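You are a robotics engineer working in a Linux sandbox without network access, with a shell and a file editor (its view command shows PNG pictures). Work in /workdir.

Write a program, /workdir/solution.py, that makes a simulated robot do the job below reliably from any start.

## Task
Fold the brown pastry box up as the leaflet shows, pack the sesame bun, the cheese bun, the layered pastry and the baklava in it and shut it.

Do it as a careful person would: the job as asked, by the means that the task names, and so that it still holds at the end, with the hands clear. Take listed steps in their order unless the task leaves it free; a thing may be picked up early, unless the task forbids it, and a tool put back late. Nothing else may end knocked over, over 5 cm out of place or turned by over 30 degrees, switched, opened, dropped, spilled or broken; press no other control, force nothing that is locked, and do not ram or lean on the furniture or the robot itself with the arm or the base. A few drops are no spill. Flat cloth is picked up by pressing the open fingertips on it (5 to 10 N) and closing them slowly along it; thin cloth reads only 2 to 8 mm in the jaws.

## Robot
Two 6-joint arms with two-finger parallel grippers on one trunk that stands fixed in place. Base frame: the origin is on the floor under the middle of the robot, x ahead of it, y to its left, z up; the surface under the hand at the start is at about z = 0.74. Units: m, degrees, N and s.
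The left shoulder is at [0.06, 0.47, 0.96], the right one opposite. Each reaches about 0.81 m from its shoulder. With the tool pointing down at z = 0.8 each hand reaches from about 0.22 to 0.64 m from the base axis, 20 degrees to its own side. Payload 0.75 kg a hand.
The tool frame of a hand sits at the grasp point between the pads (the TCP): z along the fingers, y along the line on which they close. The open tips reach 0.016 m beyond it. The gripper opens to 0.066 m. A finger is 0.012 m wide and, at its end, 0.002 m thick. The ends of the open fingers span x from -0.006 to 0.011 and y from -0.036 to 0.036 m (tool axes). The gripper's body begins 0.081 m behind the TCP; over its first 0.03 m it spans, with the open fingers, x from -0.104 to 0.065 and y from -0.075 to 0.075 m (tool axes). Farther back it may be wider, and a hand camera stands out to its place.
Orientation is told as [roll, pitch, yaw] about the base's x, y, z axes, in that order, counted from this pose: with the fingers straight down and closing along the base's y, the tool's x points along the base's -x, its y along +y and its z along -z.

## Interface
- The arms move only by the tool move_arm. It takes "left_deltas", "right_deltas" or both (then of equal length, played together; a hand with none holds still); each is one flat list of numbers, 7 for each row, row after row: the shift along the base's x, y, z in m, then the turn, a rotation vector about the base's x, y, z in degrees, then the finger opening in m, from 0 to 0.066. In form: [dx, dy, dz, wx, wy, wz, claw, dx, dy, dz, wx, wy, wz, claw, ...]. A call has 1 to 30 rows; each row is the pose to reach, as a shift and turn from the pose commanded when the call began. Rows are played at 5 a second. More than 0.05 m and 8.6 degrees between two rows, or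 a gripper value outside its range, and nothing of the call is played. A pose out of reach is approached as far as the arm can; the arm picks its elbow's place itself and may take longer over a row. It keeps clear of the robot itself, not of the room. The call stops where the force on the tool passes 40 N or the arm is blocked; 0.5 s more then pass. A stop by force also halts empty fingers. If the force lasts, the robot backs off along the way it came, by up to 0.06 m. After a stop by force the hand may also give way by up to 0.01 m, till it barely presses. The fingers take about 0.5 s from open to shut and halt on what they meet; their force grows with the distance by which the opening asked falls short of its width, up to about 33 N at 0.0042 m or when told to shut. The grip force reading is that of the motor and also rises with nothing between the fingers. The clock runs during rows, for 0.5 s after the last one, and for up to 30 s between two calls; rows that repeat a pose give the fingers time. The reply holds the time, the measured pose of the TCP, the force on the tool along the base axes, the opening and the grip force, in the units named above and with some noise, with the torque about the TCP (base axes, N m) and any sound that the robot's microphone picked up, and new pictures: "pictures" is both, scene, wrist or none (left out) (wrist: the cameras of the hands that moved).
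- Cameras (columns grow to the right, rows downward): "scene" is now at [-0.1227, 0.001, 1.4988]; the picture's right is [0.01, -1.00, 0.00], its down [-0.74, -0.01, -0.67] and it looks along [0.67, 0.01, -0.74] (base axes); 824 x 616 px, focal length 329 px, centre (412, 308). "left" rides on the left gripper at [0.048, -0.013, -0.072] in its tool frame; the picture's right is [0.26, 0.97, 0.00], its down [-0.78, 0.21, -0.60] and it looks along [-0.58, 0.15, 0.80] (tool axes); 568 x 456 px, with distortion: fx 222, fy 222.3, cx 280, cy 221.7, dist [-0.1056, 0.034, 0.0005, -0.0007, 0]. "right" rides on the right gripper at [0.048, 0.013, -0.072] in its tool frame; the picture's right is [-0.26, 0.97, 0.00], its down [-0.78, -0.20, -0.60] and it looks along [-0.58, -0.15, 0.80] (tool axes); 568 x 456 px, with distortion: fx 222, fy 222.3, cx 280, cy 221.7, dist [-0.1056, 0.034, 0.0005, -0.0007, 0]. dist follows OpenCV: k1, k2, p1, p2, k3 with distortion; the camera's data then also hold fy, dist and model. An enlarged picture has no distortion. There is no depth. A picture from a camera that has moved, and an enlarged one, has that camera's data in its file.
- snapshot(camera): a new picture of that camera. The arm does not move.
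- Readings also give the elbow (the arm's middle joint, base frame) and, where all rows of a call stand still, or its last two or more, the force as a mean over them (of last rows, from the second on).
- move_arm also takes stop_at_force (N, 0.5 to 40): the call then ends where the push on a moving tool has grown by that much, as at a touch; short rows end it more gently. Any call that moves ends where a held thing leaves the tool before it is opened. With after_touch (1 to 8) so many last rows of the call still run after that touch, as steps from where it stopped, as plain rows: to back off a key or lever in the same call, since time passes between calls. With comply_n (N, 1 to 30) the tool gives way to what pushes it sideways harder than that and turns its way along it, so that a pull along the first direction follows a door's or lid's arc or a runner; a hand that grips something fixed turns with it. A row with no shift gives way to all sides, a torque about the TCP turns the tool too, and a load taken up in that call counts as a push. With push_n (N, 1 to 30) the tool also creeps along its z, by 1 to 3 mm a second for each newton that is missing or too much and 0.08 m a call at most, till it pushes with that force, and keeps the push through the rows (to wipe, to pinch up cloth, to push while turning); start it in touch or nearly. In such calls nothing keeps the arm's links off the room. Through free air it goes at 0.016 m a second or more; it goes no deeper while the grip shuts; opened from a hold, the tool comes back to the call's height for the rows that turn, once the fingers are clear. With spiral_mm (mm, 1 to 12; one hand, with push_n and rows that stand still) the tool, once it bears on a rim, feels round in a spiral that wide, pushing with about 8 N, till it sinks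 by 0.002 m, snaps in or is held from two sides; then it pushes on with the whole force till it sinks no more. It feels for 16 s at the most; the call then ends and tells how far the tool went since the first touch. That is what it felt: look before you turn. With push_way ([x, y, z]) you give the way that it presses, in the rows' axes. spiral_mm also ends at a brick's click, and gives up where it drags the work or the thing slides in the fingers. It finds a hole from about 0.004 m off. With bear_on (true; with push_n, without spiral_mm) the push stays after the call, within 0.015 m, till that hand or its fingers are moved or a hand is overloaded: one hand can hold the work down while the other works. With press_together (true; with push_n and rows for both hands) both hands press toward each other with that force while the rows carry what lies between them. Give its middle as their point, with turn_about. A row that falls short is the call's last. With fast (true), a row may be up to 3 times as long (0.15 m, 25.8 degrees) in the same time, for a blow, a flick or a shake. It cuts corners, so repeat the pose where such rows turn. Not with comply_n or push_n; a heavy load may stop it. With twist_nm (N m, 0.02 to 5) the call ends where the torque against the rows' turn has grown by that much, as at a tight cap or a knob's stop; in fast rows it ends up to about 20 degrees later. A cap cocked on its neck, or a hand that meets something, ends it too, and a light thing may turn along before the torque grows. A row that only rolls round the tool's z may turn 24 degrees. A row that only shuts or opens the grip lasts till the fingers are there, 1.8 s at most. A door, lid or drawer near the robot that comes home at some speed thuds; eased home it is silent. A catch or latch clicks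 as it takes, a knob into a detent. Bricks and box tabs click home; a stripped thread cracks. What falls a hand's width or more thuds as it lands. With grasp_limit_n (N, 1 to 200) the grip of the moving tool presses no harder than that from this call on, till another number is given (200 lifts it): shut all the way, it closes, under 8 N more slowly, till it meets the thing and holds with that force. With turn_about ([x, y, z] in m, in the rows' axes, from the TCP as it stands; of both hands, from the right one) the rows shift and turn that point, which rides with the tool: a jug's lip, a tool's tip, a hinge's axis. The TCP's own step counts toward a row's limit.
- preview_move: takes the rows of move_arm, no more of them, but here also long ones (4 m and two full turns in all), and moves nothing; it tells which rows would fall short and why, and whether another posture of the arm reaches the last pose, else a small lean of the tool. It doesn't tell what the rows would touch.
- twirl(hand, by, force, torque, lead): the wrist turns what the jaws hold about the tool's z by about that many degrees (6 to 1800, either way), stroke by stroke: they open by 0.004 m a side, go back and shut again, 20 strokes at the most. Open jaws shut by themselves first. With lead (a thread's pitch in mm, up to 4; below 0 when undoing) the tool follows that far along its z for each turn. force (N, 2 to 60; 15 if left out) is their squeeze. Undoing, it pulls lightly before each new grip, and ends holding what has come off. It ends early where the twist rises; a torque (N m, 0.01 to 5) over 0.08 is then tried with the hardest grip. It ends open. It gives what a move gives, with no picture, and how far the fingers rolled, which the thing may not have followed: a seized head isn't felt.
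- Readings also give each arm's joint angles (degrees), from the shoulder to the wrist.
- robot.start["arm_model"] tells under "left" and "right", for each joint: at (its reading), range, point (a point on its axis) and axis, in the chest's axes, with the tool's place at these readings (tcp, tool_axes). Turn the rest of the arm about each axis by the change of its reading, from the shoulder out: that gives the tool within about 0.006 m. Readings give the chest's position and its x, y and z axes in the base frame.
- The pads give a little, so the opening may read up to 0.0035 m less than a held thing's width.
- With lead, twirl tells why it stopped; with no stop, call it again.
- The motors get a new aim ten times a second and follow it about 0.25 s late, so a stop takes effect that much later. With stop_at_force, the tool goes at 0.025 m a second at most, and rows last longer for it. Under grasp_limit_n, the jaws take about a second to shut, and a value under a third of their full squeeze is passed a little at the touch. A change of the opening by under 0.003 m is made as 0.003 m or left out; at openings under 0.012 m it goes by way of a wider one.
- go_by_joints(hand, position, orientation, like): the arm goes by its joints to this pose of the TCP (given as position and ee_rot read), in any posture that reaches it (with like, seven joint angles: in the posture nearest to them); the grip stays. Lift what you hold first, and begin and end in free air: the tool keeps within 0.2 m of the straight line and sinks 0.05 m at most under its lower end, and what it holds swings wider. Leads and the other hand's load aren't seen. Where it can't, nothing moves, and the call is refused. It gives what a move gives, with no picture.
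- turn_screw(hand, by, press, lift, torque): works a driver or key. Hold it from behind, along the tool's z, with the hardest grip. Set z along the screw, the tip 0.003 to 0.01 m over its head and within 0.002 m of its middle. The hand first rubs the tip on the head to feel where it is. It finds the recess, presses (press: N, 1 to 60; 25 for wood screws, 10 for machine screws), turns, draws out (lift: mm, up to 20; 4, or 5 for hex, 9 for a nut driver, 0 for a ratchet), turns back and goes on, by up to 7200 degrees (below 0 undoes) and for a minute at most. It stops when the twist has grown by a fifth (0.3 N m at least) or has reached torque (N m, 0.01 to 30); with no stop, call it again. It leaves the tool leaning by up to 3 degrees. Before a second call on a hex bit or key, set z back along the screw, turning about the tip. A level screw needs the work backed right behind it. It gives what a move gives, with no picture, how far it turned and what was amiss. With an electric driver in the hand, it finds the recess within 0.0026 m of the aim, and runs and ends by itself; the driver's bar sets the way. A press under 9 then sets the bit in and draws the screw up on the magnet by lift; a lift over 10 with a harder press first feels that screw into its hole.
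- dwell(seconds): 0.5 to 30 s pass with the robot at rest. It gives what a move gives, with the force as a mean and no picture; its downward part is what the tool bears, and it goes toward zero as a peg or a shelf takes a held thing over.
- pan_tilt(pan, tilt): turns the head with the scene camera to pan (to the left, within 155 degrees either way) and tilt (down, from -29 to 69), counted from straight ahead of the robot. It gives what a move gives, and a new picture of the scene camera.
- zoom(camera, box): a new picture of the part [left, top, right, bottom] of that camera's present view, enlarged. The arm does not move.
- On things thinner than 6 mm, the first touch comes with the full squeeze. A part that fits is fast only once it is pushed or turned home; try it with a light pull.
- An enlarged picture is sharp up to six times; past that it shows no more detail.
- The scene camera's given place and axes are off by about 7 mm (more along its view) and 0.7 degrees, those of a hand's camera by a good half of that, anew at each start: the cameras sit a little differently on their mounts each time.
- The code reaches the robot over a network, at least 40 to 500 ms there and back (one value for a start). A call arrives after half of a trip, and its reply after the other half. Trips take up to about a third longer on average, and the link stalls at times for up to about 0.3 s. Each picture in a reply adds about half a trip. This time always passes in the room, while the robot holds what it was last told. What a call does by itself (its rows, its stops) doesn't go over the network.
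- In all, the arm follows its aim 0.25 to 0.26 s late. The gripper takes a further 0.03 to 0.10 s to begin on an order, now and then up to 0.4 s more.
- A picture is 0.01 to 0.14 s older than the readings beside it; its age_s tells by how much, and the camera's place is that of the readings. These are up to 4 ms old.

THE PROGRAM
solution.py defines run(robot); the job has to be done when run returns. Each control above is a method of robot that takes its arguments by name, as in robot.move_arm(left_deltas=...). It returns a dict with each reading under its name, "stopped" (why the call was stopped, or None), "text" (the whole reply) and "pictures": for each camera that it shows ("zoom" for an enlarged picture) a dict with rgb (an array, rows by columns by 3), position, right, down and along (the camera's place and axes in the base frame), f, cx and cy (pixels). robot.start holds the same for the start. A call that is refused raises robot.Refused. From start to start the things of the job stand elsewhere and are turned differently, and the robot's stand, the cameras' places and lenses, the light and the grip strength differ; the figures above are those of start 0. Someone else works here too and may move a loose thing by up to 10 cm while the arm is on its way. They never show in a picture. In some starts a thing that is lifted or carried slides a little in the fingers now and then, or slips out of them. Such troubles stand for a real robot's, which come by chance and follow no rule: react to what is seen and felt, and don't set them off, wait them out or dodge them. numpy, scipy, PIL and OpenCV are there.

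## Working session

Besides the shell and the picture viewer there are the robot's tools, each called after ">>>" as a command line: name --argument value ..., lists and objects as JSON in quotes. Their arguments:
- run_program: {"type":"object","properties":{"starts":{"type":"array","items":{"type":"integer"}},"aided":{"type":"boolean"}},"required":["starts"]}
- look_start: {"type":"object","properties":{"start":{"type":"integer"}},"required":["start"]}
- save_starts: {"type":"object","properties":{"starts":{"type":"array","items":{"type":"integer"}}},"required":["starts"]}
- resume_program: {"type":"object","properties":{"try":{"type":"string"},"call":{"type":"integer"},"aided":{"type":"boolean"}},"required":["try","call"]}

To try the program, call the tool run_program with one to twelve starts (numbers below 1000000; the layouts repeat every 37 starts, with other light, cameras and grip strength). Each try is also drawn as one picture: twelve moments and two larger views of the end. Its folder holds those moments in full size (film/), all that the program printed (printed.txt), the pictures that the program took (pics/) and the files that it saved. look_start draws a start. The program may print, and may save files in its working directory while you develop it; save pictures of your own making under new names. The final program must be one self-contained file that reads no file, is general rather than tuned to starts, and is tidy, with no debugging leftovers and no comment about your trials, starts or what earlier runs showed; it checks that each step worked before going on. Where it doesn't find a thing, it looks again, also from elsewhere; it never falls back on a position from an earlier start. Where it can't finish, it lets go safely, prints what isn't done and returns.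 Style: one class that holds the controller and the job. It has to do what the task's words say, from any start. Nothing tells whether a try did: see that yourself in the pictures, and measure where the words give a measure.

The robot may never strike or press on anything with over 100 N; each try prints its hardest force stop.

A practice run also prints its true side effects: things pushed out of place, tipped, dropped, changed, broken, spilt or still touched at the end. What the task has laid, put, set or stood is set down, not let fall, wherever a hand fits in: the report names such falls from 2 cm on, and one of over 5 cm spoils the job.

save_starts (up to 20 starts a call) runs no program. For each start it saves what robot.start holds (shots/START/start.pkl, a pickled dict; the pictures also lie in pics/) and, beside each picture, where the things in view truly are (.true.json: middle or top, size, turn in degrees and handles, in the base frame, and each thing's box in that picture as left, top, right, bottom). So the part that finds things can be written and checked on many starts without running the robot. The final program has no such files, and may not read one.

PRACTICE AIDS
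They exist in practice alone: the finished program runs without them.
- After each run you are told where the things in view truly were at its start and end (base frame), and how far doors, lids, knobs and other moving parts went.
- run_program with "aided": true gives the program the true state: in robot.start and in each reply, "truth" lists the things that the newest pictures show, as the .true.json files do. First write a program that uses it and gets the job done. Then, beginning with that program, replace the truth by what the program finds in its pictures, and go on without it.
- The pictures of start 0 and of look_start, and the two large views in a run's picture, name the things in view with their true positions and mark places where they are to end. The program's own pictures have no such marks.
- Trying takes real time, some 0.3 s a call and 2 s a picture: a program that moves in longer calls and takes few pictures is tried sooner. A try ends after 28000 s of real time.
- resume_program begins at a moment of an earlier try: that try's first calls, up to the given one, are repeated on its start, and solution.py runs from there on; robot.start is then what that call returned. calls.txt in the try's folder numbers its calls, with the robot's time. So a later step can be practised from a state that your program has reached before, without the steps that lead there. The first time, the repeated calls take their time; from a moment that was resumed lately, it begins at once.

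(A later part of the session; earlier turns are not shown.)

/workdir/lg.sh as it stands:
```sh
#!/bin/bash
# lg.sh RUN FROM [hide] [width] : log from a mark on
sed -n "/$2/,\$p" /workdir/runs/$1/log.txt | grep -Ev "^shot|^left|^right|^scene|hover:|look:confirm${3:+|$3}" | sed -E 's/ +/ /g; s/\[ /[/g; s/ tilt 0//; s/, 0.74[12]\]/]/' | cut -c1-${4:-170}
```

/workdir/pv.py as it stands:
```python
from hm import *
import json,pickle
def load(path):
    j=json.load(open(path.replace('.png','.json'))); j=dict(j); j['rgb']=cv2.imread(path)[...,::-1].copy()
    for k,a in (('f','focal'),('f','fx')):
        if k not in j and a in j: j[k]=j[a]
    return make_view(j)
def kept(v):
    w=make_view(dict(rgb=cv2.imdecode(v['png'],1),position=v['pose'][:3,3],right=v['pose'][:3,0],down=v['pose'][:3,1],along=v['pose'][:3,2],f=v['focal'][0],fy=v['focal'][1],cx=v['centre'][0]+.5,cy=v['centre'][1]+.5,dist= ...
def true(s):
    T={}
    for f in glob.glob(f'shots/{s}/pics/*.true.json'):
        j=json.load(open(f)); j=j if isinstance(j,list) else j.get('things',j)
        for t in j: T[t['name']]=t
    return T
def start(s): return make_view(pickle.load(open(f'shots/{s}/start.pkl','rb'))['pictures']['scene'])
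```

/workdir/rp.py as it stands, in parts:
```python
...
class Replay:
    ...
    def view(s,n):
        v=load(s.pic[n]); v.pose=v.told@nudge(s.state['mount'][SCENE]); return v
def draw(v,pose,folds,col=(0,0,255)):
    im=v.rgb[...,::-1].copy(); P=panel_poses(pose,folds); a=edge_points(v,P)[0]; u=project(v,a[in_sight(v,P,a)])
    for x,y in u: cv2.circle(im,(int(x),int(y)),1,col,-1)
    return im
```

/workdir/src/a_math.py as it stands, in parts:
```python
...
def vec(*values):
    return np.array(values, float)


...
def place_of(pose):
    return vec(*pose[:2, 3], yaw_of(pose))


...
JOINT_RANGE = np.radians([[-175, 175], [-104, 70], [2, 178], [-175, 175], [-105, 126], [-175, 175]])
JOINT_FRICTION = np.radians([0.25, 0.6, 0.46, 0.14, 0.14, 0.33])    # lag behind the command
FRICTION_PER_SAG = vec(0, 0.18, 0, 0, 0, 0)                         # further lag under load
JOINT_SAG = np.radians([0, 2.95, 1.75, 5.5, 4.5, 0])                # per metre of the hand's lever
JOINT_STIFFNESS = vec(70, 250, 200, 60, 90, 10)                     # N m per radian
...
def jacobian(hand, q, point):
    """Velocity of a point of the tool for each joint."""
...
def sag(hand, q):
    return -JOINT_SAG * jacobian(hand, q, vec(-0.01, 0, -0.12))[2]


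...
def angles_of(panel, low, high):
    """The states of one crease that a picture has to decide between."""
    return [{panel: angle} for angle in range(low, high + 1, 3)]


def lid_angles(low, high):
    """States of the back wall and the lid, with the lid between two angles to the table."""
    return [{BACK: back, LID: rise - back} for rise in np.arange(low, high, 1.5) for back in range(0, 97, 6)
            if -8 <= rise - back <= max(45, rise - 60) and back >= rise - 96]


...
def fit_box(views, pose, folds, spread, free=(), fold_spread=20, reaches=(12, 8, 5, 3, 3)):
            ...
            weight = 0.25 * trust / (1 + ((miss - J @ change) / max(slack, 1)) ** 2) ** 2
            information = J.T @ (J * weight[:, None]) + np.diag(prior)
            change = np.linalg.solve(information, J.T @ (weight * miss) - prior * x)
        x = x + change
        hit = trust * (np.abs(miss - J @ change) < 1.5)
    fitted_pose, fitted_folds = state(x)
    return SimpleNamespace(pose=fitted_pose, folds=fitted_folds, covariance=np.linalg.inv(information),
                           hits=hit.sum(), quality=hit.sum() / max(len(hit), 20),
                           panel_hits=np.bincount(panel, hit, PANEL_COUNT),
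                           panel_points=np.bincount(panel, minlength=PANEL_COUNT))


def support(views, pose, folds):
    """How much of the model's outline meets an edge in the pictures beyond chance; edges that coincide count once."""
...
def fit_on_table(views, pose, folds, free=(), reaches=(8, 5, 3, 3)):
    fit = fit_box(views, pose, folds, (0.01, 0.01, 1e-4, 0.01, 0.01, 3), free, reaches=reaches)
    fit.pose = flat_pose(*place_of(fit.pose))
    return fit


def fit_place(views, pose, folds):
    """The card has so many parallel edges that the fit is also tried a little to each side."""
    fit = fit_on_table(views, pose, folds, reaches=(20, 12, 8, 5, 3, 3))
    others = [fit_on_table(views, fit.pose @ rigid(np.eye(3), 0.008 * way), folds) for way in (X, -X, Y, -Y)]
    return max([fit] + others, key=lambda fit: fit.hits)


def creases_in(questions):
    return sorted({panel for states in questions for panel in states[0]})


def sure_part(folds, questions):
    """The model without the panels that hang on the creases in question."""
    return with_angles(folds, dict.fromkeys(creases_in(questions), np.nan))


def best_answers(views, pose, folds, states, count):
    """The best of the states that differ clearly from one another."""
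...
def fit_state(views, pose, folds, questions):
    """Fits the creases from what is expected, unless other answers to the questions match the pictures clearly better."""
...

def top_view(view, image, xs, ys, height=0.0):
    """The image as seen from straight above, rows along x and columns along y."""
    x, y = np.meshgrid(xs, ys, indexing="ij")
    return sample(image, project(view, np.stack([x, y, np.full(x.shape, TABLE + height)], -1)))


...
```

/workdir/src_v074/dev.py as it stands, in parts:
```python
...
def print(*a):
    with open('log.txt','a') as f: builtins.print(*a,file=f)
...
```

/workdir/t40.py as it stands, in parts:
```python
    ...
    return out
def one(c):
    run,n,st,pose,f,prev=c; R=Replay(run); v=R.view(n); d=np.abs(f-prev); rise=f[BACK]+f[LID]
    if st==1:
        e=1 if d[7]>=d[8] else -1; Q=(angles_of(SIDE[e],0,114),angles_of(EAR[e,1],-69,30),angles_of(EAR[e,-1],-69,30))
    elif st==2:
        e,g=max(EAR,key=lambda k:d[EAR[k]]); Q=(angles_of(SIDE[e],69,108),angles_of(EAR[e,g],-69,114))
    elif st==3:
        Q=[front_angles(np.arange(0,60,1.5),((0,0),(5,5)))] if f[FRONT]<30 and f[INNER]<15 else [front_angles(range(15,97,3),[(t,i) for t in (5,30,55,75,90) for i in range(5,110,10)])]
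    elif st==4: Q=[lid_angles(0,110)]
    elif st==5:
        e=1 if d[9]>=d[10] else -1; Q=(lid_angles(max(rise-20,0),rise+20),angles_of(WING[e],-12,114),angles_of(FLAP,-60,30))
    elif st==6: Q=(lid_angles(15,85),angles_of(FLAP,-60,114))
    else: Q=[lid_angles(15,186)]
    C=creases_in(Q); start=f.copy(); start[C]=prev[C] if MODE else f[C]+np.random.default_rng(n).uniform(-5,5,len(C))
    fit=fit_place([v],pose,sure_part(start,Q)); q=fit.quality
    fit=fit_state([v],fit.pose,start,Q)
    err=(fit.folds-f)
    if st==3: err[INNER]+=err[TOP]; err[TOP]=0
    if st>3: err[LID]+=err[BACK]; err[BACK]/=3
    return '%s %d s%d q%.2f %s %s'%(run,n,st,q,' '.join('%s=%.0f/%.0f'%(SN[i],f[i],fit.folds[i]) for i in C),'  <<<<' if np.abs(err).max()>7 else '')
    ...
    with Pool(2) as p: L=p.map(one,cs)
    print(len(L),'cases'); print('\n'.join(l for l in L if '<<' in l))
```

View /workdir/m.png

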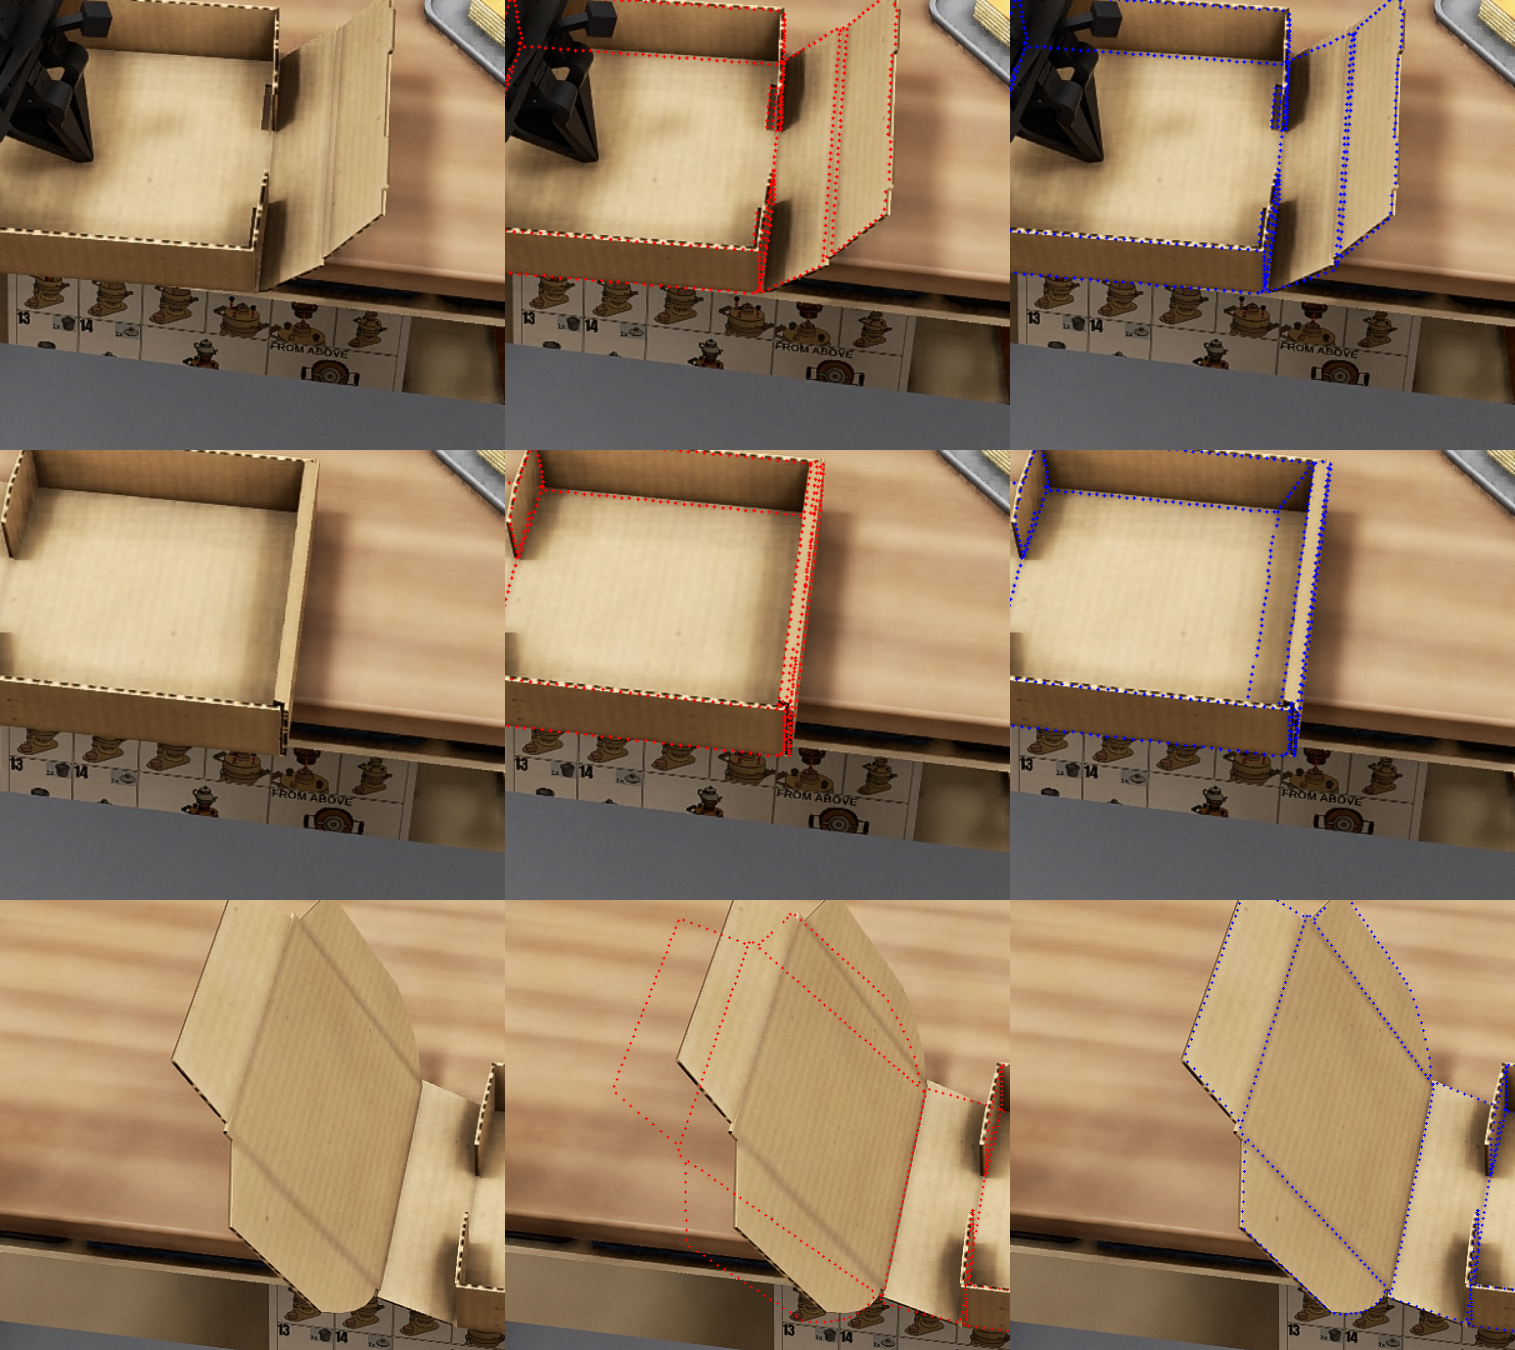

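```bash
cd /workdir && python3 - <<'E'
p='t40.py'; s=open(p).read()
s=s.replace("    C=creases_in(Q);","    if MODE==2: return study(v,pose,f,prev,Q,run,n,st)\n    C=creases_in(Q);")
s=s.replace("def one(c):",'''def wrong(g,f,st):
    err=g-f
    if st==3: err[INNER]+=err[TOP]; err[TOP]=0
    if st>3: err[LID]+=err[BACK]; err[BACK]/=3
    return np.abs(err).max()
def study(v,pose,f,prev,Q,run,n,st):
    C=creases_in(Q); pose=fit_place([v],pose,sure_part(f,Q)).pose; views=[v]
    answers = best_answers(views, pose, sure_part(f, Q), Q[0], 3)
    for states in Q[1:]: answers = [best_answers(views, pose, answer, states, 1)[0] for answer in answers]
    a=f.copy(); a[C]+=np.random.default_rng(n).uniform(-5,5,len(C)); b=f.copy(); b[C]=prev[C]
    out=[]
    for start in [a,b]+answers:
        fit=fit_on_table(views,pose,start,C); out.append((wrong(fit.folds,f,st),support(views,fit.pose,fit.folds),fit.panel_hits[C].sum(),fit.panel_points[C].sum(),fit.hits,fit.quality,min((fit.panel_hits[C]+1)/(fit.panel_points[C]+1))))
    return run,n,st,np.array(out)
def one(c):''')
s=s.replace("    print(len(L),'cases');","    if MODE==2: pickle.dump(L,open('study.pkl','wb')); sys.exit()\n    print(len(L),'cases');")
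open(p,'w').write(s)
E
OMP_NUM_THREADS=1 MODE=2 python3 t40.py; cat > t43.py <<'E'
import pickle,numpy as np
np.set_printoptions(precision=2,suppress=True,linewidth=200)
L=pickle.load(open('study.pkl','rb'))
print('expected right, best alt wrong and ahead')
for run,n,st,A in L:
    b=2+A[2:,1].argmax()
    if A[0,0]<8 and A[b,0]>8 and A[b,1]>A[0,1]-1: print(run,n,st,'lead %.1f'%(A[b,1]-A[0,1]),'hits lead %.1f'%(A[b,4]-A[0,4]),'frac %.2f/%.2f'%(A[0,2]/A[0,3],A[b,2]/A[b,3]),'min %.2f/%.2f'%(A[0,6],A[b,6]),'err %.0f'%A[b,0])
print('expected wrong')
for run,n,st,A in L:
    b=2+A[2:,1].argmax()
    if A[1,0]>8 and A[b,1]-A[1,1]<14: print(run,n,st,'lead %.1f'%(A[b,1]-A[1,1]),'hits lead %.1f'%(A[b,4]-A[1,4]),'frac %.2f/%.2f'%(A[1,2]/A[1,3],A[b,2]/A[b,3]),'min %.2f/%.2f'%(A[1,6],A[b,6]),'err %.0f/%.0f'%(A[1,0],A[b,0]))
E
python3 t43.py
```

```text
expected right, best alt wrong and ahead
072_start1 162 2 lead 1.2 hits lead -7.3 frac 0.63/0.54 min 0.52/0.52 err 15
072_start7 116 2 lead 0.6 hits lead 7.0 frac 0.73/0.80 min 0.68/0.59 err 17
072_start7 158 3 lead 9.1 hits lead 42.5 frac 0.81/0.80 min 0.71/0.76 err 10
072_start7 182 3 lead 5.3 hits lead -23.4 frac 0.97/0.89 min 0.92/0.84 err 21
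072_start7 224 4 lead 66.3 hits lead 92.8 frac 0.70/0.82 min 0.43/0.69 err 13
072_start7 273 5 lead -0.1 hits lead 30.2 frac 0.87/0.86 min 0.80/0.73 err 8
074_start1 109 1 lead 1.0 hits lead 1.8 frac 0.97/0.92 min 0.94/0.80 err 17
074_start1 157 1 lead 0.5 hits lead -3.8 frac 0.99/0.96 min 0.98/0.89 err 16
074_start13 119 1 lead 0.9 hits lead -7.8 frac 0.90/0.93 min 0.80/0.88 err 14
074_start16 133 1 lead 0.8 hits lead -5.1 frac 0.97/0.90 min 0.94/0.78 err 15
074_start16 216 2 lead 2.1 hits lead -15.1 frac 0.77/0.72 min 0.72/0.62 err 16
074_start19 160 2 lead 0.2 hits lead -14.3 frac 0.88/0.79 min 0.88/0.58 err 13
expected wrong
071_start7 157 2 lead 9.5 hits lead 20.9 frac 0.66/0.86 min 0.26/0.61 err 132/3
071_start7 164 2 lead 9.9 hits lead 13.1 frac 0.82/0.92 min 0.50/0.77 err 123/6
071_start7 172 2 lead 6.4 hits lead 15.8 frac 0.41/0.62 min 0.31/0.52 err 126/2
071_start7 180 2 lead 5.0 hits lead 22.8 frac 0.73/0.89 min 0.18/0.72 err 129/4
072_start1 147 2 lead 7.8 hits lead 24.4 frac 0.44/0.63 min 0.33/0.52 err 128/2
072_start1 154 2 lead 13.3 hits lead 24.7 frac 0.78/0.97 min 0.39/0.91 err 121/5
072_start1 162 2 lead 6.5 hits lead 11.3 frac 0.45/0.54 min 0.35/0.52 err 134/15
072_start1 170 2 lead 9.3 hits lead 24.5 frac 0.76/0.96 min 0.33/0.88 err 122/5
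072_start1 206 3 lead 3.6 hits lead 53.6 frac 0.52/0.96 min 0.34/0.87 err 36/2
072_start1 230 3 lead 4.6 hits lead 27.8 frac 0.74/0.84 min 0.69/0.82 err 22/3
072_start7 101 2 lead 10.1 hits lead 35.7 frac 0.61/0.94 min 0.29/0.87 err 133/2
072_start7 108 2 lead 6.9 hits lead 5.2 frac 0.83/0.94 min 0.52/0.82 err 126/5
072_start7 116 2 lead 6.1 hits lead 19.7 frac 0.55/0.80 min 0.31/0.59 err 121/17
072_start7 124 2 lead 3.1 hits lead 20.0 frac 0.60/0.79 min 0.37/0.77 err 128/2
074_start1 96 1 lead 0.3 hits lead 5.1 frac 0.92/0.95 min 0.80/0.91 err 17/5
074_start13 96 1 lead 0.1 hits lead 6.0 frac 0.91/0.97 min 0.78/0.94 err 12/4
074_start16 133 1 lead 0.0 hits lead -0.0 frac 0.90/0.90 min 0.84/0.78 err 16/15
074_start16 161 1 lead 9.4 hits lead 90.1 frac 0.31/1.00 min 0.12/1.00 err 44/2
074_start16 179 1 lead 1.7 hits lead 34.5 frac 0.77/0.96 min 0.55/0.90 err 10/2
074_start16 201 2 lead 8.1 hits lead 20.4 frac 0.53/0.65 min 0.35/0.60 err 100/2
074_start16 216 2 lead 5.9 hits lead 1.3 frac 0.59/0.72 min 0.43/0.62 err 132/16
074_start16 239 2 lead 9.2 hits lead 29.3 frac 0.72/0.95 min 0.24/0.87 err 122/4
074_start19 118 1 lead 0.3 hits lead -8.7 frac 0.91/0.86 min 0.81/0.78 err 17/2
074_start19 145 2 lead 11.7 hits lead 20.4 frac 0.52/0.59 min 0.31/0.48 err 134/2
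074_start19 160 2 lead 6.0 hits lead 3.9 frac 0.72/0.79 min 0.33/0.58 err 134/13
074_start19 168 2 lead 8.2 hits lead 29.5 frac 0.68/0.96 min 0.14/0.90 err 122/1
```

```bash
cd /workdir && python3 - <<'E'
p='src/a_math.py'; s=open(p).read()
old=s[s.index("    answers = best_answers(views, pose, sure_part"):s.index("def top_view(")]
new='''    asked, answers = creases_in(questions), best_answers(views, pose, sure_part(folds, questions), questions[0], 3)
    for states in questions[1:]:
        answers = [best_answers(views, pose, answer, states, 1)[0] for answer in answers]
    fits = [fit_on_table(views, pose, start, asked) for start in [folds] + answers]
    return max(fits, key=lambda fit: support(views, fit.pose, fit.folds) + 20 * fit.panel_quality[asked].min() + 5 * (fit is fits[0]))


'''
s=s.replace(old,new)
s=s.replace('''                           panel_hits=np.bincount(panel, hit, PANEL_COUNT),
                           panel_points=np.bincount(panel, minlength=PANEL_COUNT))''','''                           panel_quality=(np.bincount(panel, hit, PANEL_COUNT) + 2) / (np.bincount(panel, None, PANEL_COUNT) + 2))''')
s=s.replace('''JOINT_FRICTION = np.radians([0.25, 0.6, 0.46, 0.14, 0.14, 0.33])    # lag behind the command
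FRICTION_PER_SAG = vec(0, 0.18, 0, 0, 0, 0)                         # further lag under load
JOINT_SAG = np.radians([0, 2.95, 1.75, 5.5, 4.5, 0])                # per metre of the hand's lever''','''JOINT_FRICTION = np.radians([0.24, 0.03, 0.29, 0.1, 0.05, 0.27])    # lag behind the command
FRICTION_PER_SAG = vec(0, 0.53, 0.34, 0, 0, 0)                      # further lag under load
JOINT_SAG = np.radians([0, 2.64, 1.47, 5.71, 3.12, 0])              # per metre of the hand's lever''')
s=s.replace("jacobian(hand, q, vec(-0.01, 0, -0.12))[2]","jacobian(hand, q, -0.12 * Z)[2]")
open(p,'w').write(s)
E
grep -n "panel_hits\|panel_points" src/*.py; cat t34.py | head -50; ./lg.sh 074_start19/ 's3 call' | head -60
```

```text
from hm import *
import pickle
np.set_printoptions(precision=2)
D={r:pickle.load(open('runs/075_start%s/rec.pkl'%r,'rb')) for r in ('1','7','19')}
def J6(h,q):
    p,R=forward(h,q); J=np.zeros((6,6))
    for i in range(6):
        d=np.zeros(6); d[i]=1e-5; p2,R2=forward(h,q+d); J[:3,i]=(p2-p)/1e-5; J[3:,i]=np.radians(turn_between(R2,R))/1e-5
    return J
def feats(h,q):
    w=jacobian(h,q,vec(0,0,-WRIST_TO_TCP))[2]; t=jacobian(h,q,vec(0,0,0))[2]; x=jacobian(h,q,vec(1,0,0))[2]-t
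    e=-(about_y(q[1])@UPPER_ARM)[0]
    return w,(t-w),x,e
if __name__=='__main__':
  for r,(rec,q0) in D.items():
    for h in MIRROR:
        R=[x for x in rec if x[0]==h]
        E=np.array([(forward(h,x[4])[0]-forward(h,x[2])[0])*1e3 for x in R]); dq=np.degrees([x[4]-x[2] for x in R])
        print(r,h,'mean',E.mean(0),'sd',E.std(0),'dq',dq.mean(0),dq.std(0))
        for tag in ('travel','down','slow','up'):
            k=[x[1]==tag for x in R]; print('     ',tag,E[k].mean(0),E[k].std(0))
===== s3 call 170 t 418.9
 bring_to [350. 145. 0.] from [399.2 171.5 -1.8]
[174] grip_wall:1117 l B [86.7 0.8 37.5] err [-1.9 -1.1 -2.5] F [-1.2 0.9 1.9] g 2.1 q [35 45 72 1 64 118]
[175] lead:1129 l B [40.2 -21.5 40.5] err [-0.1 -0.1 0.5] F [5.7 -3.5 -2.5] g 2.1 q [40 41 80 0 60 125]
[176] release_wall:1120 l B [88.4 1.2 40.8] err [-0.2 -0.6 0.8] F [4.4 -3.3 -2.1] g 26.1 q [40 40 81 1 60 125]
 > look:bring_to [179] true [0.35, 0.146] 0.0 est-true [0.7 0.5] -0.5 q 0.87 bw=2/0 lid=-2/0 S+=89/87 S-=88/87 W-=1/0 E+f=84/82 E+b=87/89 E-f=87/84 E-b=87/88
[183] press_down:1062 r B [-17.7 -118.4 6.1] err [-2.9 -0.2 0.6] F [-3.5 -4.6 24.9] g 0.0 q [54 44 88 39 29 116]
 > look:crease_by_tipping [184] true [0.35, 0.147] 0.0 est-true [0.8 0.6] -0.5 q 0.89 bw=2/0 lid=-2?/0 S+=89/87 S-=88/87 W-=1?/0 E+f=84/82 E+b=87/89 E-f=87/84 E-b=87/88
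[188] grip_wall:1117 l B [86.6 50.4 34.9] err [-1.8 0.6 -5.1] F [1. -0.2 0.3] g 2.1 q [23 33 105 47 41 72]
[189] crease_by_tipping:1191 l B [88.2 -28.6 133.2] err [-0.2 1.9 0.6] F [-7. 6.7 -2.9] g 2.1 q [48 51 45 -13 101 133]
[190] crease_by_tipping:1192 l B [87. 28.6 85.6] err [-1.5 0.8 -0.3] F [3.8 -3.9 -3. ] g 2.1 q [34 30 91 10 55 113]
[191] crease_by_tipping:1193 r B [-11.2 -158.7 76.6] err [3.9 0.7 1.8] F [2.8 2.1 -1.7] g 0.0 q [51 32 96 36 33 118]
[192] crease_by_tipping:1194 l B [90.2 51.9 40.2] err [1.7 1.9 0.2] F [0.7 -0.3 0.9] g 2.1 q [22 32 104 46 42 72]
[193] release_wall:1120 l B [89.8 51.6 39.3] err [1.3 1.6 -0.7] F [0.3 0.1 0.8] g 26.1 q [22 32 105 47 42 72]
 > look:check [198] true [0.352, 0.149] -1.0 est-true [1. 0.5] -0.9 q 0.82 fw=21.9/23 in=0.0/-2 bw=2/0 lid=-2/0 S+=89/87 S-=88/87 W-=1/0 E+f=84/82 E+b=87/89 E-f=86/84 E-b
 bring_to [350. 145. 0.] from [353. 149.5 -0.9]
[202] press_down:1062 l B [-3.3 26.3 6.5] err [-3.6 0.5 1.3] F [-9.2 6.5 30.9] g 0.1 q [33 33 110 39 42 84]
 > look:hold_floor [203] true [0.352, 0.149] -1.0 est-true [1.1 0.2] -0.9 q 0.85 fw=21.9/23 in=0.0?/-2 bw=2/0 lid=-2/0 S+=89/87 S-=88/87 W-=1?/0 E+f=84/82 E+b=87/89 E-f=8
[206] roll_inner_wall:1330 r B [6.8 -89.9 107.7] err [6.8 -3.4 4.2] F [-2.9 -5.7 0.9] g 63.6 q [51 37 86 38 35 28]
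[207] roll_inner_wall:1332 r B [7.6 -75.4 30.1] err [7.6 7.1 7.6] F [6.3 13.2 -8.1] g 17.9 q [70 58 55 -36 61 93]
[208] roll_inner_wall:1333 r B [7.6 -75.7 30.1] err [7.6 6.8 7.6] F [-3.3 -9.6 0.2] g 17.8 q [71 59 53 -35 63 92]
[209] roll_inner_wall:1335 r B [7. -69.5 35.2] err [7. 5. 12.7] F [3.5 10. 0.3] g 25.4 q [71 58 53 -35 62 92]
STOPPED stopped in row 9 (right hand): the held thing left the tool; the commanded pose is now the measured one []
Starting over, as the box is not in sight.
FAILED building the front wall the box is not in sight
 > end [219] true [0.457, -0.109, 0.763] 10.0 tilt 11 est-true [-27.9 177.3] 11.1 fw=50.0/90 top=52.9/75 in=36.6/103 bw=8?/0 lid=-2?/0 S+=90?/87 S-=90?/87 W-=1?/0 E+f=87?
```

```bash
cd /workdir && ./lg.sh 072_start7/ 's3 call' | sed -n '1,/s4 call/p' | cut -c1-150 | tail -26; echo; ./lg.sh 074_start16/ 's3 call' | grep -A14 'look:hold_floor' | cut -c1-150| head -34
```

```text
[152] raise_front:1288 l B [-3.6 25.7 5.7] err [0.1 3.5 0.5] F [-3.1 12.9 28.9] g 0.0 q [33 32 112 35 41 91]
[153] raise_front:1296 r B [3.2 -132.7 22.6] err [3.2 -4. -1.4] F [-0.1 -3.8 0.2] g 66.0 q [56 49 70 21 39 38]
[153] raise_front:1296 l B [-3.5 25.8 5.9] err [0.2 3.6 0.7] F [-3.1 5.2 26. ] g 0.0 q [33 32 112 35 41 91]
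[154] raise_front:1298 r B [4.4 -93.4 41.2] err [4.4 -7.4 0. ] F [-6.6 -19.5 6.3] g 66.0 q [58 55 56 17 47 46]
[155] raise_front:1299 r B [0.3 -174.2 126.7] err [0.3 0.8 1.7] F [5.2 5. 0.5] g 66.0 q [53 33 79 21 47 38]
 > look:check [158] true [0.355, 0.162] 2.0 est-true [1.5 -1.7] 1.7 q 0.90 fw=47.8/47 top=5.1/8 in=5.4/3 S+=88/89 S-=88/86 E+f=87/87 E+b=87/86 E-f=87/
 bring_to [350. 145. 0.] from [356.5 160.3 1.7]
[163] grip_wall:1117 l B [83.2 1.4 36.5] err [-3.2 0.7 -3.5] F [-0.6 2. 0.3] g 2.1 q [40 40 83 -4 59 133]
[164] lead:1129 l B [78.9 -16.5 40.4] err [0.3 -0.1 0.4] F [-4.1 4.1 0.9] g 2.1 q [42 41 81 -4 60 133]
[165] release_wall:1120 l B [87. 0.5 40.4] err [0.6 -0.1 0.4] F [-3.9 3.8 0.5] g 26.0 q [42 41 81 -4 60 133]
 > look:bring_to [168] true [0.347, 0.145] 0.0 est-true [0.9 -1.5] -0.3 q 0.90 fw=47.1/47 top=5.1/8 in=5.4/3 S+=88/89 S-=88/86 E+f=87/87 E+b=87/86 E-f
[172] press_down:1062 l B [-3.7 25.8 6. ] err [-3.7 -0.4 0.8] F [-2. 2.2 22. ] g 0.0 q [35 32 111 35 40 93]
 > look:hold_floor [173] true [0.347, 0.145] 0.0 est-true [0.9 -1.9] -0.3 q 0.91 fw=47.1/47 top=5.1/8 in=5.4/3 S+=88/89 S-=88/86 E+f=87/87 E+b=87/86 E
[176] roll_inner_wall:1324 r B [3.5 -88.9 103.8] err [3.5 -2.4 0.3] F [-3. -5.3 1. ] g 66.0 q [54 37 87 35 32 25]
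[177] roll_inner_wall:1326 r B [4.1 -80.2 25.3] err [4.1 2.3 2.8] F [4.4 13. -6.2] g 13.6 q [73 57 59 -40 57 91]
[178] roll_inner_wall:1327 r B [4.5 -84.9 25.4] err [4.5 -2.4 2.9] F [-4.1 -11.6 4.7] g 8.3 q [73 58 58 -40 58 90]
[179] roll_inner_wall:1329 r B [4.9 -74.8 26.9] err [4.9 -0.3 4.4] F [2.5 8. -2.9] g 25.3 q [73 57 58 -40 57 90]
 > look:check [182] true [0.349, 0.144] 0.0 est-true [1.1 -0.9] -0.2 q 0.92 fw=89.8/88 top=69.6/73 in=108.6/106 S+=90/89 S-=90/86 E+f=90/87 E+b=87/86 
[186] grip_wall:1117 l B [-3.3 -85.9 21. ] err [-3.9 1.7 -5. ] F [-0.2 1.6 0.5] g 9.9 q [56 44 78 -4 60 58]
[187] seat_tabs:1337 l B [-1.8 -87.3 12.4] err [-2.4 0.3 -1.6] F [-1.1 0.2 10.1] g 8.5 q [56 45 78 -4 58 58]
[188] release_wall:1120 l B [-1.7 -87.5 12. ] err [-2.2 0.1 -2. ] F [-0.7 -0.3 1.5] g 26.5 q [56 45 78 -4 58 58]
SOUND ['heard: click, click']
[194] press_down:1062 r B [-0.9 -82.3 59. ] err [-0. 0.5 0.5] F [1.9 3.4 16.5] g 60.0 q [57 44 77 24 35 128]
[195] seat_tabs:1340 r B [-1. -83. 57.4] err [-0.1 -0.2 -1.1] F [3. 2.5 28.6] g 60.0 q [57 44 77 24 35 128]
 > look:check [198] true [0.349, 0.141] 1.0 est-true [1.9 -0.7] -0.0 q 0.90 fw=89.5/88 top=95.0/72 in=84.2/108 S+=90/89 S-=90/86 E+f=90/87 E+b=86/86 E
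===== s4 call 198 t 508.3

 > look:hold_floor [274] true [0.351, 0.141] -2.0 est-true [0.3 2.1] -1.8 q 0.82 fw=21.5/23 top=0.2/-2 in=0.1?/-3 bw=3/0 lid=-2/0 S+=90/90 S-=88/84 W-
[277] roll_inner_wall:1330 r B [5. -89.7 104.2] err [5. -3.1 0.7] F [-2.5 -5.9 1.3] g 64.0 q [52 35 88 40 33 22]
STOPPED stopped in row 26 (right hand): the held thing left the tool; the commanded pose is now the measured one []
[279] roll_inner_wall:1332 r B [2.3 -84. 25.5] err [2.3 -1.5 3. ] F [-0.2 1.2 -1.6] g 11.7 q [71 57 58 -35 61 88]
[280] roll_inner_wall:1333 r B [2.1 -85.6 25.3] err [2.1 -3.1 2.8] F [-6.7 -16.7 7. ] g 8.6 q [71 58 56 -34 63 86]
[281] roll_inner_wall:1335 r B [2.4 -76.1 24.8] err [2.4 -1.6 2.3] F [0.5 1. -1.8] g 25.0 q [71 57 57 -35 62 86]
 > look:check [284] true [0.354, 0.144] -2.0 est-true [1.2 3.2] -1.8 q 0.84 fw=51.4/48 top=52.0/48 in=62.5/71 bw=2/0 lid=-1/0 S+=90/90 S-=90/84 W-=1/0
 bring_to [350. 145. 0.] from [355.2 147.2 -1.8]
[288] press_down:1062 l B [-4.5 27.1 6.3] err [-4.2 1.1 1.1] F [-6. 5.2 28. ] g 0.0 q [33 33 110 38 41 88]
 > look:hold_floor [289] true [0.354, 0.143] -2.0 est-true [2.2 3. ] -1.8 q 0.80 fw=51.2/48 top=52.0/48 in=62.5/71 bw=2/0 lid=-1?/0 S+=90/90 S-=90/84 
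[292] roll_inner_wall:1330 r B [0.1 -36.9 85.9] err [0.1 7.5 25.9] F [-6.9 -11.9 23.8] g 62.7 q [58 46 69 16 40 48]
[293] roll_inner_wall:1332 r B [-0.9 -60.9 60.6] err [-0.9 21.6 38.1] F [0.9 8.1 13.7] g 11.2 q [71 56 54 -35 61 86]
[294] roll_inner_wall:1333 r B [-0.4 -65.8 59.7] err [-0.4 16.7 37.2] F [-6.3 -12.4 22.6] g 5.1 q [71 56 53 -35 63 85]
[295] roll_inner_wall:1335 r B [-1.2 -54.1 61.7] err [-1.2 20.4 39.2] F [0.3 7.2 14.6] g 24.3 q [71 56 53 -35 62 85]
 > look:check [299] true [0.355, 0.142] -2.0 est-true [0.6 3.4] -2.4 q 0.82 fw=51.7?/49 top=52.1?/46 in=54.5?/63 bw=2/0 lid=-2/0 S+=92?/90 S-=92?/84 W
 bring_to [350. 145. 0.] from [355.6 145.4 -2.4]
[303] press_down:1062 l B [-0.2 25.9 6.3] err [-0.3 -0.1 1.1] F [-1.6 1. 24.1] g 0.0 q [33 33 109 38 41 89]
 > look:hold_floor [304] true [0.356, 0.142] -2.0 est-true [-0.3 2.9] -2.2 q 0.84 fw=51.7/49 top=52.1/46 in=54.5/63 bw=2/0 lid=-2?/0 S+=92/90 S-=92/84
STOPPED stopped in row 8 (right hand): the force on the tool passed its limit at 40 N (the readings are from after the stop); the commanded pose is no
[307] roll_inner_wall:1330 r B [4.4 -48.7 83.6] err [0. 0. 0.] F [-0.4 -0.8 6. ] g 62.7 q [57 44 71 15 41 49]
Starting over, as the arm was stopped: stopped in row 8 (right hand): the force on the tool passed its limit at 40 N (the readings are from after the 
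[308] let_go:843 l B [5.6 38.6 33.7] err [0.8 0.4 -0.2] F [3.7 -1.8 -2.4] g 14.1 q [31 29 110 35 44 90]
[311] let_go:843 r B [6.3 -96.4 92.8] err [4.3 -6.3 -3.7] F [2.9 5.5 -1.7] g 65.8 q [56 40 75 15 42 49]
RESYNC right [-2.1 -1.6 -6.1]
 > look:take_stock [315] true [0.359, 0.142] -3.0 est-true [0. 3.1] -2.7 q 0.83 fw=51.1?/48 top=52.1?/45 in=54.8?/64 bw=2/0 lid=-2/0 S+=92?/90 S-=92?/
 bring_to [350. 145. 0.] from [359. 145.1 -2.7]
[319] press_down:1062 l B [-4.4 25.7 6.1] err [-4. -0.2 0.9] F [-2.4 1.9 27.5] g 0.0 q [33 34 108 37 42 89]
 > look:hold_floor [320] true [0.359, 0.142] -3.0 est-true [0.6 2.8] -2.6 q 0.84 fw=51.1/48 top=52.1/45 in=54.8/64 bw=2/0 lid=-2?/0 S+=92/90 S-=92/84 
[323] roll_inner_wall:1330 r B [3.7 -42. 84.9] err [3.7 2.4 24.9] F [-9.7 -16.7 26.9] g 63.0 q [57 45 70 15 40 50]
[324] roll_inner_wall:1332 r B [3.2 -66.8 61. ] err [3.2 15.7 38.5] F [0.4 6.6 11.3] g 11.4 q [71 55 55 -36 61 87]
[325] roll_inner_wall:1333 r B [3.3 -69.7 60.1] err [3.3 12.8 37.6] F [-5.2 -8.5 21. ] g 5.0 q [71 56 54 -36 62 86]
[326] roll_inner_wall:1335 r B [2.9 -61.1 61.5] err [2.9 13.4 39. ] F [0. 4.1 12.9] g 24.6 q [71 55 55 -36 62 87]
 > look:check [330] true [0.36, 0.142] -3.0 est-true [0.3 3.1] -2.6 q 0.85 fw=51.7?/49 top=52.1?/46 in=54.8?/63 bw=2/0 lid=-2/0 S+=92?/90 S-=91?/84 W-
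FAILED building the front wall the inner wall does not stay rolled over
```

```bash
cd /workdir && ./lg.sh 074_start16/ 's1 call' 'grip_wall|release_wall|drag' 200 | sed -n '1,/s3 call/p' | sed -n '14,200p' | grep -v 'look:bring_to\|lead:' | cut -c1-175 | sed -n '8,75p'
```

```text
[61] raise_side:1255 l B [42.1 19. 18.6] err [-2.7 -6. 2.8] F [5.2 -0.1 24.2] g 19.5 q [39 35 97 6 54 124]
[62] raise_side:1256 l B [95.3 22.8 46.1] err [-2.2 -2.2 -0.1] F [-4.7 2.8 0.7] g 19.4 q [34 38 84 5 64 122]
 > look:check [65] true [0.344, 0.166] 1.0 est-true [-0.5 0.9] 1.0 q 0.88 S+=93/94 E+f=-43/-43 E+b=-43/-44
 bring_to [395. 185. 0.] from [343.5 166.9 1. ]
[115] press_down:1062 r B [-109.8 -50.6 5.5] err [-2.9 -0.4 -0.1] F [-3.1 -7.7 26.8] g 0.0 q [66 55 66 18 32 141]
 > look:crease_by_tipping [116] true [0.39, 0.185] 1.0 est-true [-0. 1.4] 0.9 q 0.80 S+=89/94 E+f=-40/-43 E+b=-20/-44
[121] crease_by_tipping:1191 l B [-4.8 52.8 157.4] err [2.1 2.8 2.7] F [4.3 -3.9 -3.3] g 1.9 q [56 4 133 -80 41 31]
[122] crease_by_tipping:1192 l B [60.6 54.6 95.8] err [0.6 4.6 -0. ] F [-2. 2.1 0.4] g 2.1 q [36 20 109 -20 37 -38]
[123] crease_by_tipping:1193 r B [-109.9 -87.4 76. ] err [2.2 3.2 1.2] F [2.9 5. -2.8] g 0.0 q [65 40 79 19 33 139]
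[124] crease_by_tipping:1194 l B [81.6 51. 41.4] err [-2.3 1. 1.4] F [-4. 3. 1.4] g 1.9 q [30 36 88 0 55 -60]
 > look:check [133] true [0.385, 0.189] 1.0 est-true [1.2 0.8] 1.2 q 0.67 bw=3/0 lid=-2/0 S+=87?/94 S-=22/20 W-=1/0 E+f=-39?/-43 E+b=-30/-44 E-b=0/-1
 bring_to [395. 185. 0.] from [386.2 189.8 1.2]
[147] press_down:1062 r B [15.5 -74.2 3.2] err [-2.5 0.8 -1.3] F [-6.8 -9.1 25.5] g 0.0 q [54 66 43 23 45 37]
 > look:raise_side [148] true [0.39, 0.19] 1.0 est-true [1.1 4.3] 0.4 q 0.70 bw=3/0 lid=-2?/0 S+=88/94 S-=22/20 W-=1?/0 E+f=-39/-43 E+b=-22/-44 E-b=0?/-1
[151] pry:1209 l B [-134. 5.1 6.7] err [1. 0.1 -0.1] F [-8.4 4.1 2.2] g 65.9 q [53 22 124 -13 29 154]
[151] pry:1209 r B [15.5 -77.9 3.2] err [-2.4 0.8 -1.3] F [2.1 -2. 24. ] g 0.0 q [54 66 43 23 45 37]
[152] pry:1217 l B [-109.2 5.1 34.6] err [5.3 0. 2.7] F [-4.4 0.1 -5.1] g 65.9 q [50 20 121 -11 34 149]
[152] pry:1217 r B [15.5 -77.8 3.2] err [-2.4 0.9 -1.3] F [-3.2 -3.9 24. ] g 0.0 q [54 66 43 23 45 37]
STOPPED stopped in row 17 (left hand): the force on the tool passed its limit at 40 N (the readings are from after the stop); the commanded pose is now the measured one []
[153] raise_side:1255 l B [-50.9 19.3 24.3] err [0. 0. 0.] F [-1.9 1.5 5.7] g 19.5 q [44 23 118 -9 34 140]
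Starting over, as the arm was stopped: stopped in row 17 (left hand): the force on the tool passed its limit at 40 N (the readings are from after the stop); the commanded pose
[154] let_go:843 l B [-44.5 18.6 61.6] err [0.7 -0.9 6.3] F [0.6 0.4 -1.5] g 33.8 q [44 18 117 -7 39 140]
[157] let_go:843 r B [16.7 -94.5 26.2] err [2.4 -1.5 -3.2] F [6.1 6.7 -1.2] g 14.1 q [53 60 51 24 44 36]
 > look:take_stock [161] true [0.395, 0.185] 1.0 est-true [0.9 1.6] 0.5 q 0.65 bw=3/0 lid=-2/0 S+=88?/94 S-=77/51 W-=1/0 E+f=-34?/-43 E+b=-14/-44 E-f=-19?/1 E-b=-19/-5
 bring_to [395. 185. 0.] from [395.9 186.6 0.5]
[167] press_down:1062 r B [15.3 -73.9 3.4] err [-2.5 1.9 -1. ] F [-2.4 -3.4 21.7] g 0.0 q [53 65 45 23 43 36]
 > look:raise_side [170] true [0.395, 0.185] 1.0 est-true [1. 3.8] 0.4 q 0.69 bw=3/0 lid=-2?/0 S+=88/94 S-=77/51 W-=1?/0 E+f=-34/-43 E+b=-14/-44 E-f=-19/1 E-b=-19?/-5
[174] raise_side:1255 l B [-42.5 22.6 19.2] err [2.3 -2.4 3.4] F [-7.5 2.8 18.4] g 21.0 q [43 26 115 -9 34 140]
[175] raise_side:1256 l B [-95.4 23.2 52. ] err [2.1 -1.8 5.8] F [2.8 -2.1 -2.1] g 20.3 q [49 16 123 -10 36 146]
RESYNC right [-2.7 -2.4 -4.9]
 > look:check [179] true [0.395, 0.183] 1.0 est-true [1.4 1.8] 0.8 q 0.65 bw=3/0 lid=-2/0 S+=88?/94 S-=94/88 W-=1/0 E+f=-34?/-43 E+b=-14/-44 E-f=-43?/-42 E-b=-43/-44
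===== s2 call 179 t 375.4
 bring_to [360. 175. 0.] from [396.4 184.8 0.8]
[193] press_down:1062 r B [-2.6 -190.8 5.3] err [-2.6 -0.6 -0.1] F [-2.6 -2.8 18.3] g 49.9 q [50 42 92 39 30 107]
 > look:fold_ear [194] true [0.358, 0.177] -1.0 est-true [0.6 2.1] -0.6 q 0.82 bw=2/0 lid=-2?/0 S+=90/94 S-=94/88 W-=1?/0 E+f=-34/-43 E+b=-22?/-44 E-f=-43/-42 E-b=-43?/-44
[197] fold_ear:1285 l B [76.9 123.3 34.1] err [2. -0.5 1.8] F [2.4 0.5 -2.8] g 16.3 q [25 27 108 -3 41 -49]
[198] fold_ear:1286 l B [70.8 52.7 33.5] err [0.1 -1.7 1.5] F [-6.4 3.8 7. ] g 2.6 q [34 31 101 -4 45 103]
[199] fold_ear:1288 l B [50.5 88.9 103.7] err [2.7 -0.5 3.4] F [-0.3 -0.4 -2.5] g 20.2 q [31 17 107 -3 52 30]
 > look:check [201] true [0.36, 0.177] -1.0 est-true [-0.1 2. ] -0.9 q 0.87 bw=1/0 lid=-2?/0 S+=92/94 S-=94/88 W-=1?/0 E+f=-34/-43 E+b=86/87 E-f=-43/-42 E-b=-43/-44
[204] fold_ear:1285 l B [-73.1 124.2 32.2] err [1.7 0.5 -0.1] F [-3.5 2.6 1.3] g 1.9 q [34 14 133 3 37 104]
[205] fold_ear:1286 l B [-70.2 51.9 35. ] err [0.4 -2.6 3.1] F [2.3 -3.9 -4.6] g 2.6 q [44 19 122 5 41 -29]
[206] fold_ear:1288 l B [-46.5 90.1 104.2] err [1.3 0.7 3.8] F [-1.1 0.6 -2.6] g 20.3 q [36 8 121 3 53 34]
 > look:check [208] true [0.36, 0.178] -1.0 est-true [0.2 1. ] -1.0 q 0.84 fw=-1.7/0 bw=2/0 lid=-1?/0 S+=92/94 S-=92/88 W-=1?/0 E+f=-34/-43 E+b=86/87 E-f=-43/-42 E-b=87/87
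[211] fold_ear:1285 l B [77.2 -121.1 34.4] err [2.4 2.7 2.1] F [4.4 -3.6 -2.7] g 13.0 q [40 44 79 27 46 96]
[213] fold_ear:1286 l B [68.8 -59.2 38.4] err [0.5 -3.7 6.6] F [-3.5 1.4 -0.7] g 2.7 q [45 41 81 -3 54 -20]
[214] fold_ear:1288 l B [50.3 -89.1 102.3] err [2.4 1.7 2. ] F [-0. 0.8 -2.5] g 20.3 q [46 41 67 4 74 46]
 > look:check [216] true [0.358, 0.178] 0.0 est-true [-0.5 2.3] -0.4 q 0.89 bw=2?/0 lid=-1?/0 S+=91/90 S-=92/88 W-=1?/0 E+f=86/84 E+b=86/87 E-f=-43/-42 E-b=87/87
STOPPED stopped in row 6 (left hand): the force on the tool passed its limit at 40 N (the readings are from after the stop); the commanded pose is now the measured one []
[219] fold_ear:1285 l B [-106.2 -118.4 35. ] err [0. 0. 0.] F [2.7 -3. -2.8] g 38.6 q [61 25 116 28 19 -41]
Starting over, as the arm was stopped: stopped in row 6 (left hand): the force on the tool passed its limit at 40 N (the readings are from after the stop); the commanded pose 
[220] let_go:843 l B [-106.3 -110.3 70.3] err [1.2 -3.8 7.7] F [2.4 -3.4 -2.2] g 52.6 q [60 19 117 25 23 -37]
RESYNC left [-4.4 -1.8 4.7]
[223] let_go:843 r B [-2.2 -207.9 30.9] err [-0.1 -2.6 -1.1] F [4.1 2.8 -2.8] g 64.0 q [49 37 96 37 32 108]
 > look:take_stock [226] true [0.356, 0.177] -1.0 est-true [-0.3 1.7] -1.0 q 0.90 bw=2/0 lid=-2/0 S+=91/90 S-=89/85 W-=1/0 E+f=86/84 E+b=86/87 E-f=-40/-39 E-b=87/87
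 bring_to [370. 175. 0.] from [355.7 178.7 -1. ]
[230] press_down:1062 r B [0. -190.9 5.6] err [0.1 -0.8 0.2] F [0.9 -1.7 19.4] g 50.2 q [50 41 93 39 29 107]
 > look:fold_ear [231] true [0.356, 0.177] -1.0 est-true [-0.5 1.9] -0.9 q 0.94 bw=2?/0 lid=-2?/0 S+=91/90 S-=89/85 W-=1?/0 E+f=86/84 E+b=86/87 E-f=-40/-39 E-b=87/87
[234] fold_ear:1285 l B [-74.3 -123.9 33.3] err [0.5 -0.1 1.1] F [-2.4 3. 1.6] g 15.7 q [57 28 110 27 23 -42]
[236] fold_ear:1286 l B [-68.5 -55.8 33.3] err [-0.2 -0.3 1.5] F [2.6 -1.5 0. ] g 2.2 q [54 29 104 6 49 111]
[237] fold_ear:1288 l B [-49.7 -92.8 101.7] err [-1.8 -2. 1.4] F [0.4 0.8 -2.5] g 20.3 q [58 26 94 -2 57 53]
 > look:check [239] true [0.356, 0.177] -1.0 est-true [-0.4 2.2] -1.0 q 0.90 bw=2/0 lid=-2?/0 S+=91/90 S-=88/84 W-=1?/0 E+f=86/84 E+b=86/87 E-f=86/85 E-b=87/87
===== s3 call 241 t 545.3
```

```bash
cd /workdir && ./lg.sh 072_start7/ 's8 call' '' 260
```

```text
===== s8 call 366 t 948.4
 bring_to [350. 100. 0.] from [346.1 94.5 -1.1]
[370] close_lid:1590 r B [0.9 -98.3 29.7] err [0.9 -0.8 -0.3] F [-2.1 -2.3 2.6] g 49.7 q [49 40 105 97 29 48]
[373] close_lid:1597 l B [1.8 -20. 102.5] err [1.8 -1. 1.1] F [-1. 1.9 1. ] g 40.0 q [51 26 95 9 49 134]
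[374] close_lid:1600 l B [-0.1 -19. 102.3] err [-0.1 -0.1 0.8] F [-1.5 2.8 0.4] g 40.0 q [51 26 95 9 50 134]
 > look:close_lid [377] true [0.35, 0.098] 0.0 est-true [-0.8 -2.5] -0.7 q 0.48 fw=89.5/90 top=92.1/90 in=87.1/90 bw=27?/90 lid=73/64 flap=80/80 S+=90?/90 S-=90/90 W+=89/94 W-=90/90 E+f=90/87 E+b=87?/86 E-f=90/87 E-b=87?/87
[378] close_lid:1603 r B [2.7 -98.1 98.6] err [2.7 -0.5 1.3] F [-0.7 -2.8 -0.9] g 49.7 q [48 31 105 81 29 66]
[379] close_lid:1606 r B [3.4 -73.9 83. ] err [3.4 -3.2 -2.5] F [-3.3 -5.7 2. ] g 49.7 q [50 36 99 80 28 69]
[380] close_lid:1607 l B [0. -27.8 79.4] err [0. -1.5 2.2] F [-2.4 3.2 1.6] g 40.0 q [51 30 94 10 46 134]
[380] close_lid:1607 r B [2.2 -78.1 66.3] err [2.2 -2.3 -2.9] F [0.3 -0.5 0.8] g 49.7 q [50 38 101 85 28 63]
[381] close_lid:1609 r B [-0.3 -148.6 121.9] err [-0.3 1.4 1.9] F [2.5 3.2 -2.4] g 49.7 q [43 23 113 78 33 64]
[382] close_lid:1610 l B [-0.6 -57.9 59.4] err [-0.6 0.6 2.1] F [-0.9 2.2 2.7] g 40.0 q [54 35 88 8 46 137]
[383] close_lid:1612 l B [-2.3 -57.1 51.7] err [-2.3 1.4 -3. ] F [1.4 -0.8 11.4] g 40.0 q [54 36 88 9 46 136]
[384] close_lid:1613 l B [-1.9 -57.5 79.4] err [-1.9 -0.8 2. ] F [0.8 0.3 -2.4] g 40.0 q [54 33 87 8 49 137]
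 > look:check [387] true [0.351, 0.101] 0.0 est-true [0.6 -3.7] -0.6 q 0.87 fw=89.5/90 top=92.1/90 in=87.1/90 bw=88/84 lid=93/96 flap=87/90 S+=90?/90 S-=90/90 W+=89/94 W-=89/90 E+f=90/87 E+b=87?/86 E-f=90/87 E-b=90/87
===== end call 387 t 1001.2
 > end [388] true [0.351, 0.101] 0.0 est-true [0.6 -3.7] -0.6 fw=89.5?/90 top=92.1?/90 in=87.1?/90 bw=88/84 lid=93?/96 flap=87?/90 S+=90?/90 S-=90?/90 W+=89?/94 W-=89?/90 E+f=90?/87 E+b=87?/86 E-f=90?/87 E-b=90/87
DONE t 1001.2
```

```bash
cd /workdir && cat > t44.py <<'E'
from rp import *
R=Replay('072_start7'); v=R.view(375); tag,pose,f,e=R.looks[377]; f[BACK]=90
ims=[]
for Q in ([angles_of(LID,54,81)],[lid_angles(140,172)]):
    fit=fit_place([v],pose,sure_part(f,Q)); print(fit.quality,fit.hits,(place_of(fit.pose)-place_of(pose))*[1e3,1e3,1])
    g=fit_state([v],fit.pose,f,Q); print(g.folds,g.quality,(place_of(g.pose)-place_of(pose))*[1e3,1e3,1]); 
m=draw(v,g.pose,g.folds); m[v.hidden>.5]//=2;  m[v.hidden>.5]+=np.uint8([80,0,0])
cv2.imwrite('m.png',np.hstack([v.rgb[...,::-1],m]))
E
python3 t44.py
```

```text
0.38487706 131.24307 [-0.8 -9.8 -1. ]
[ 0.  89.5 92.1 87.1 90.  66.  80.  90.  90.  89.  90.  90.  87.  90.  87. ] 0.39688307 [-0.8 -9.5 -0.9]
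0.44523412 133.57024 [-0.8 -2.9 -0.9]
[ 0.  89.5 92.1 87.1 83.3 74.6 80.  90.  90.  89.  90.  90.  87.  90.  87. ] 0.7748127 [-0.7 -3.4 -1. ]
```

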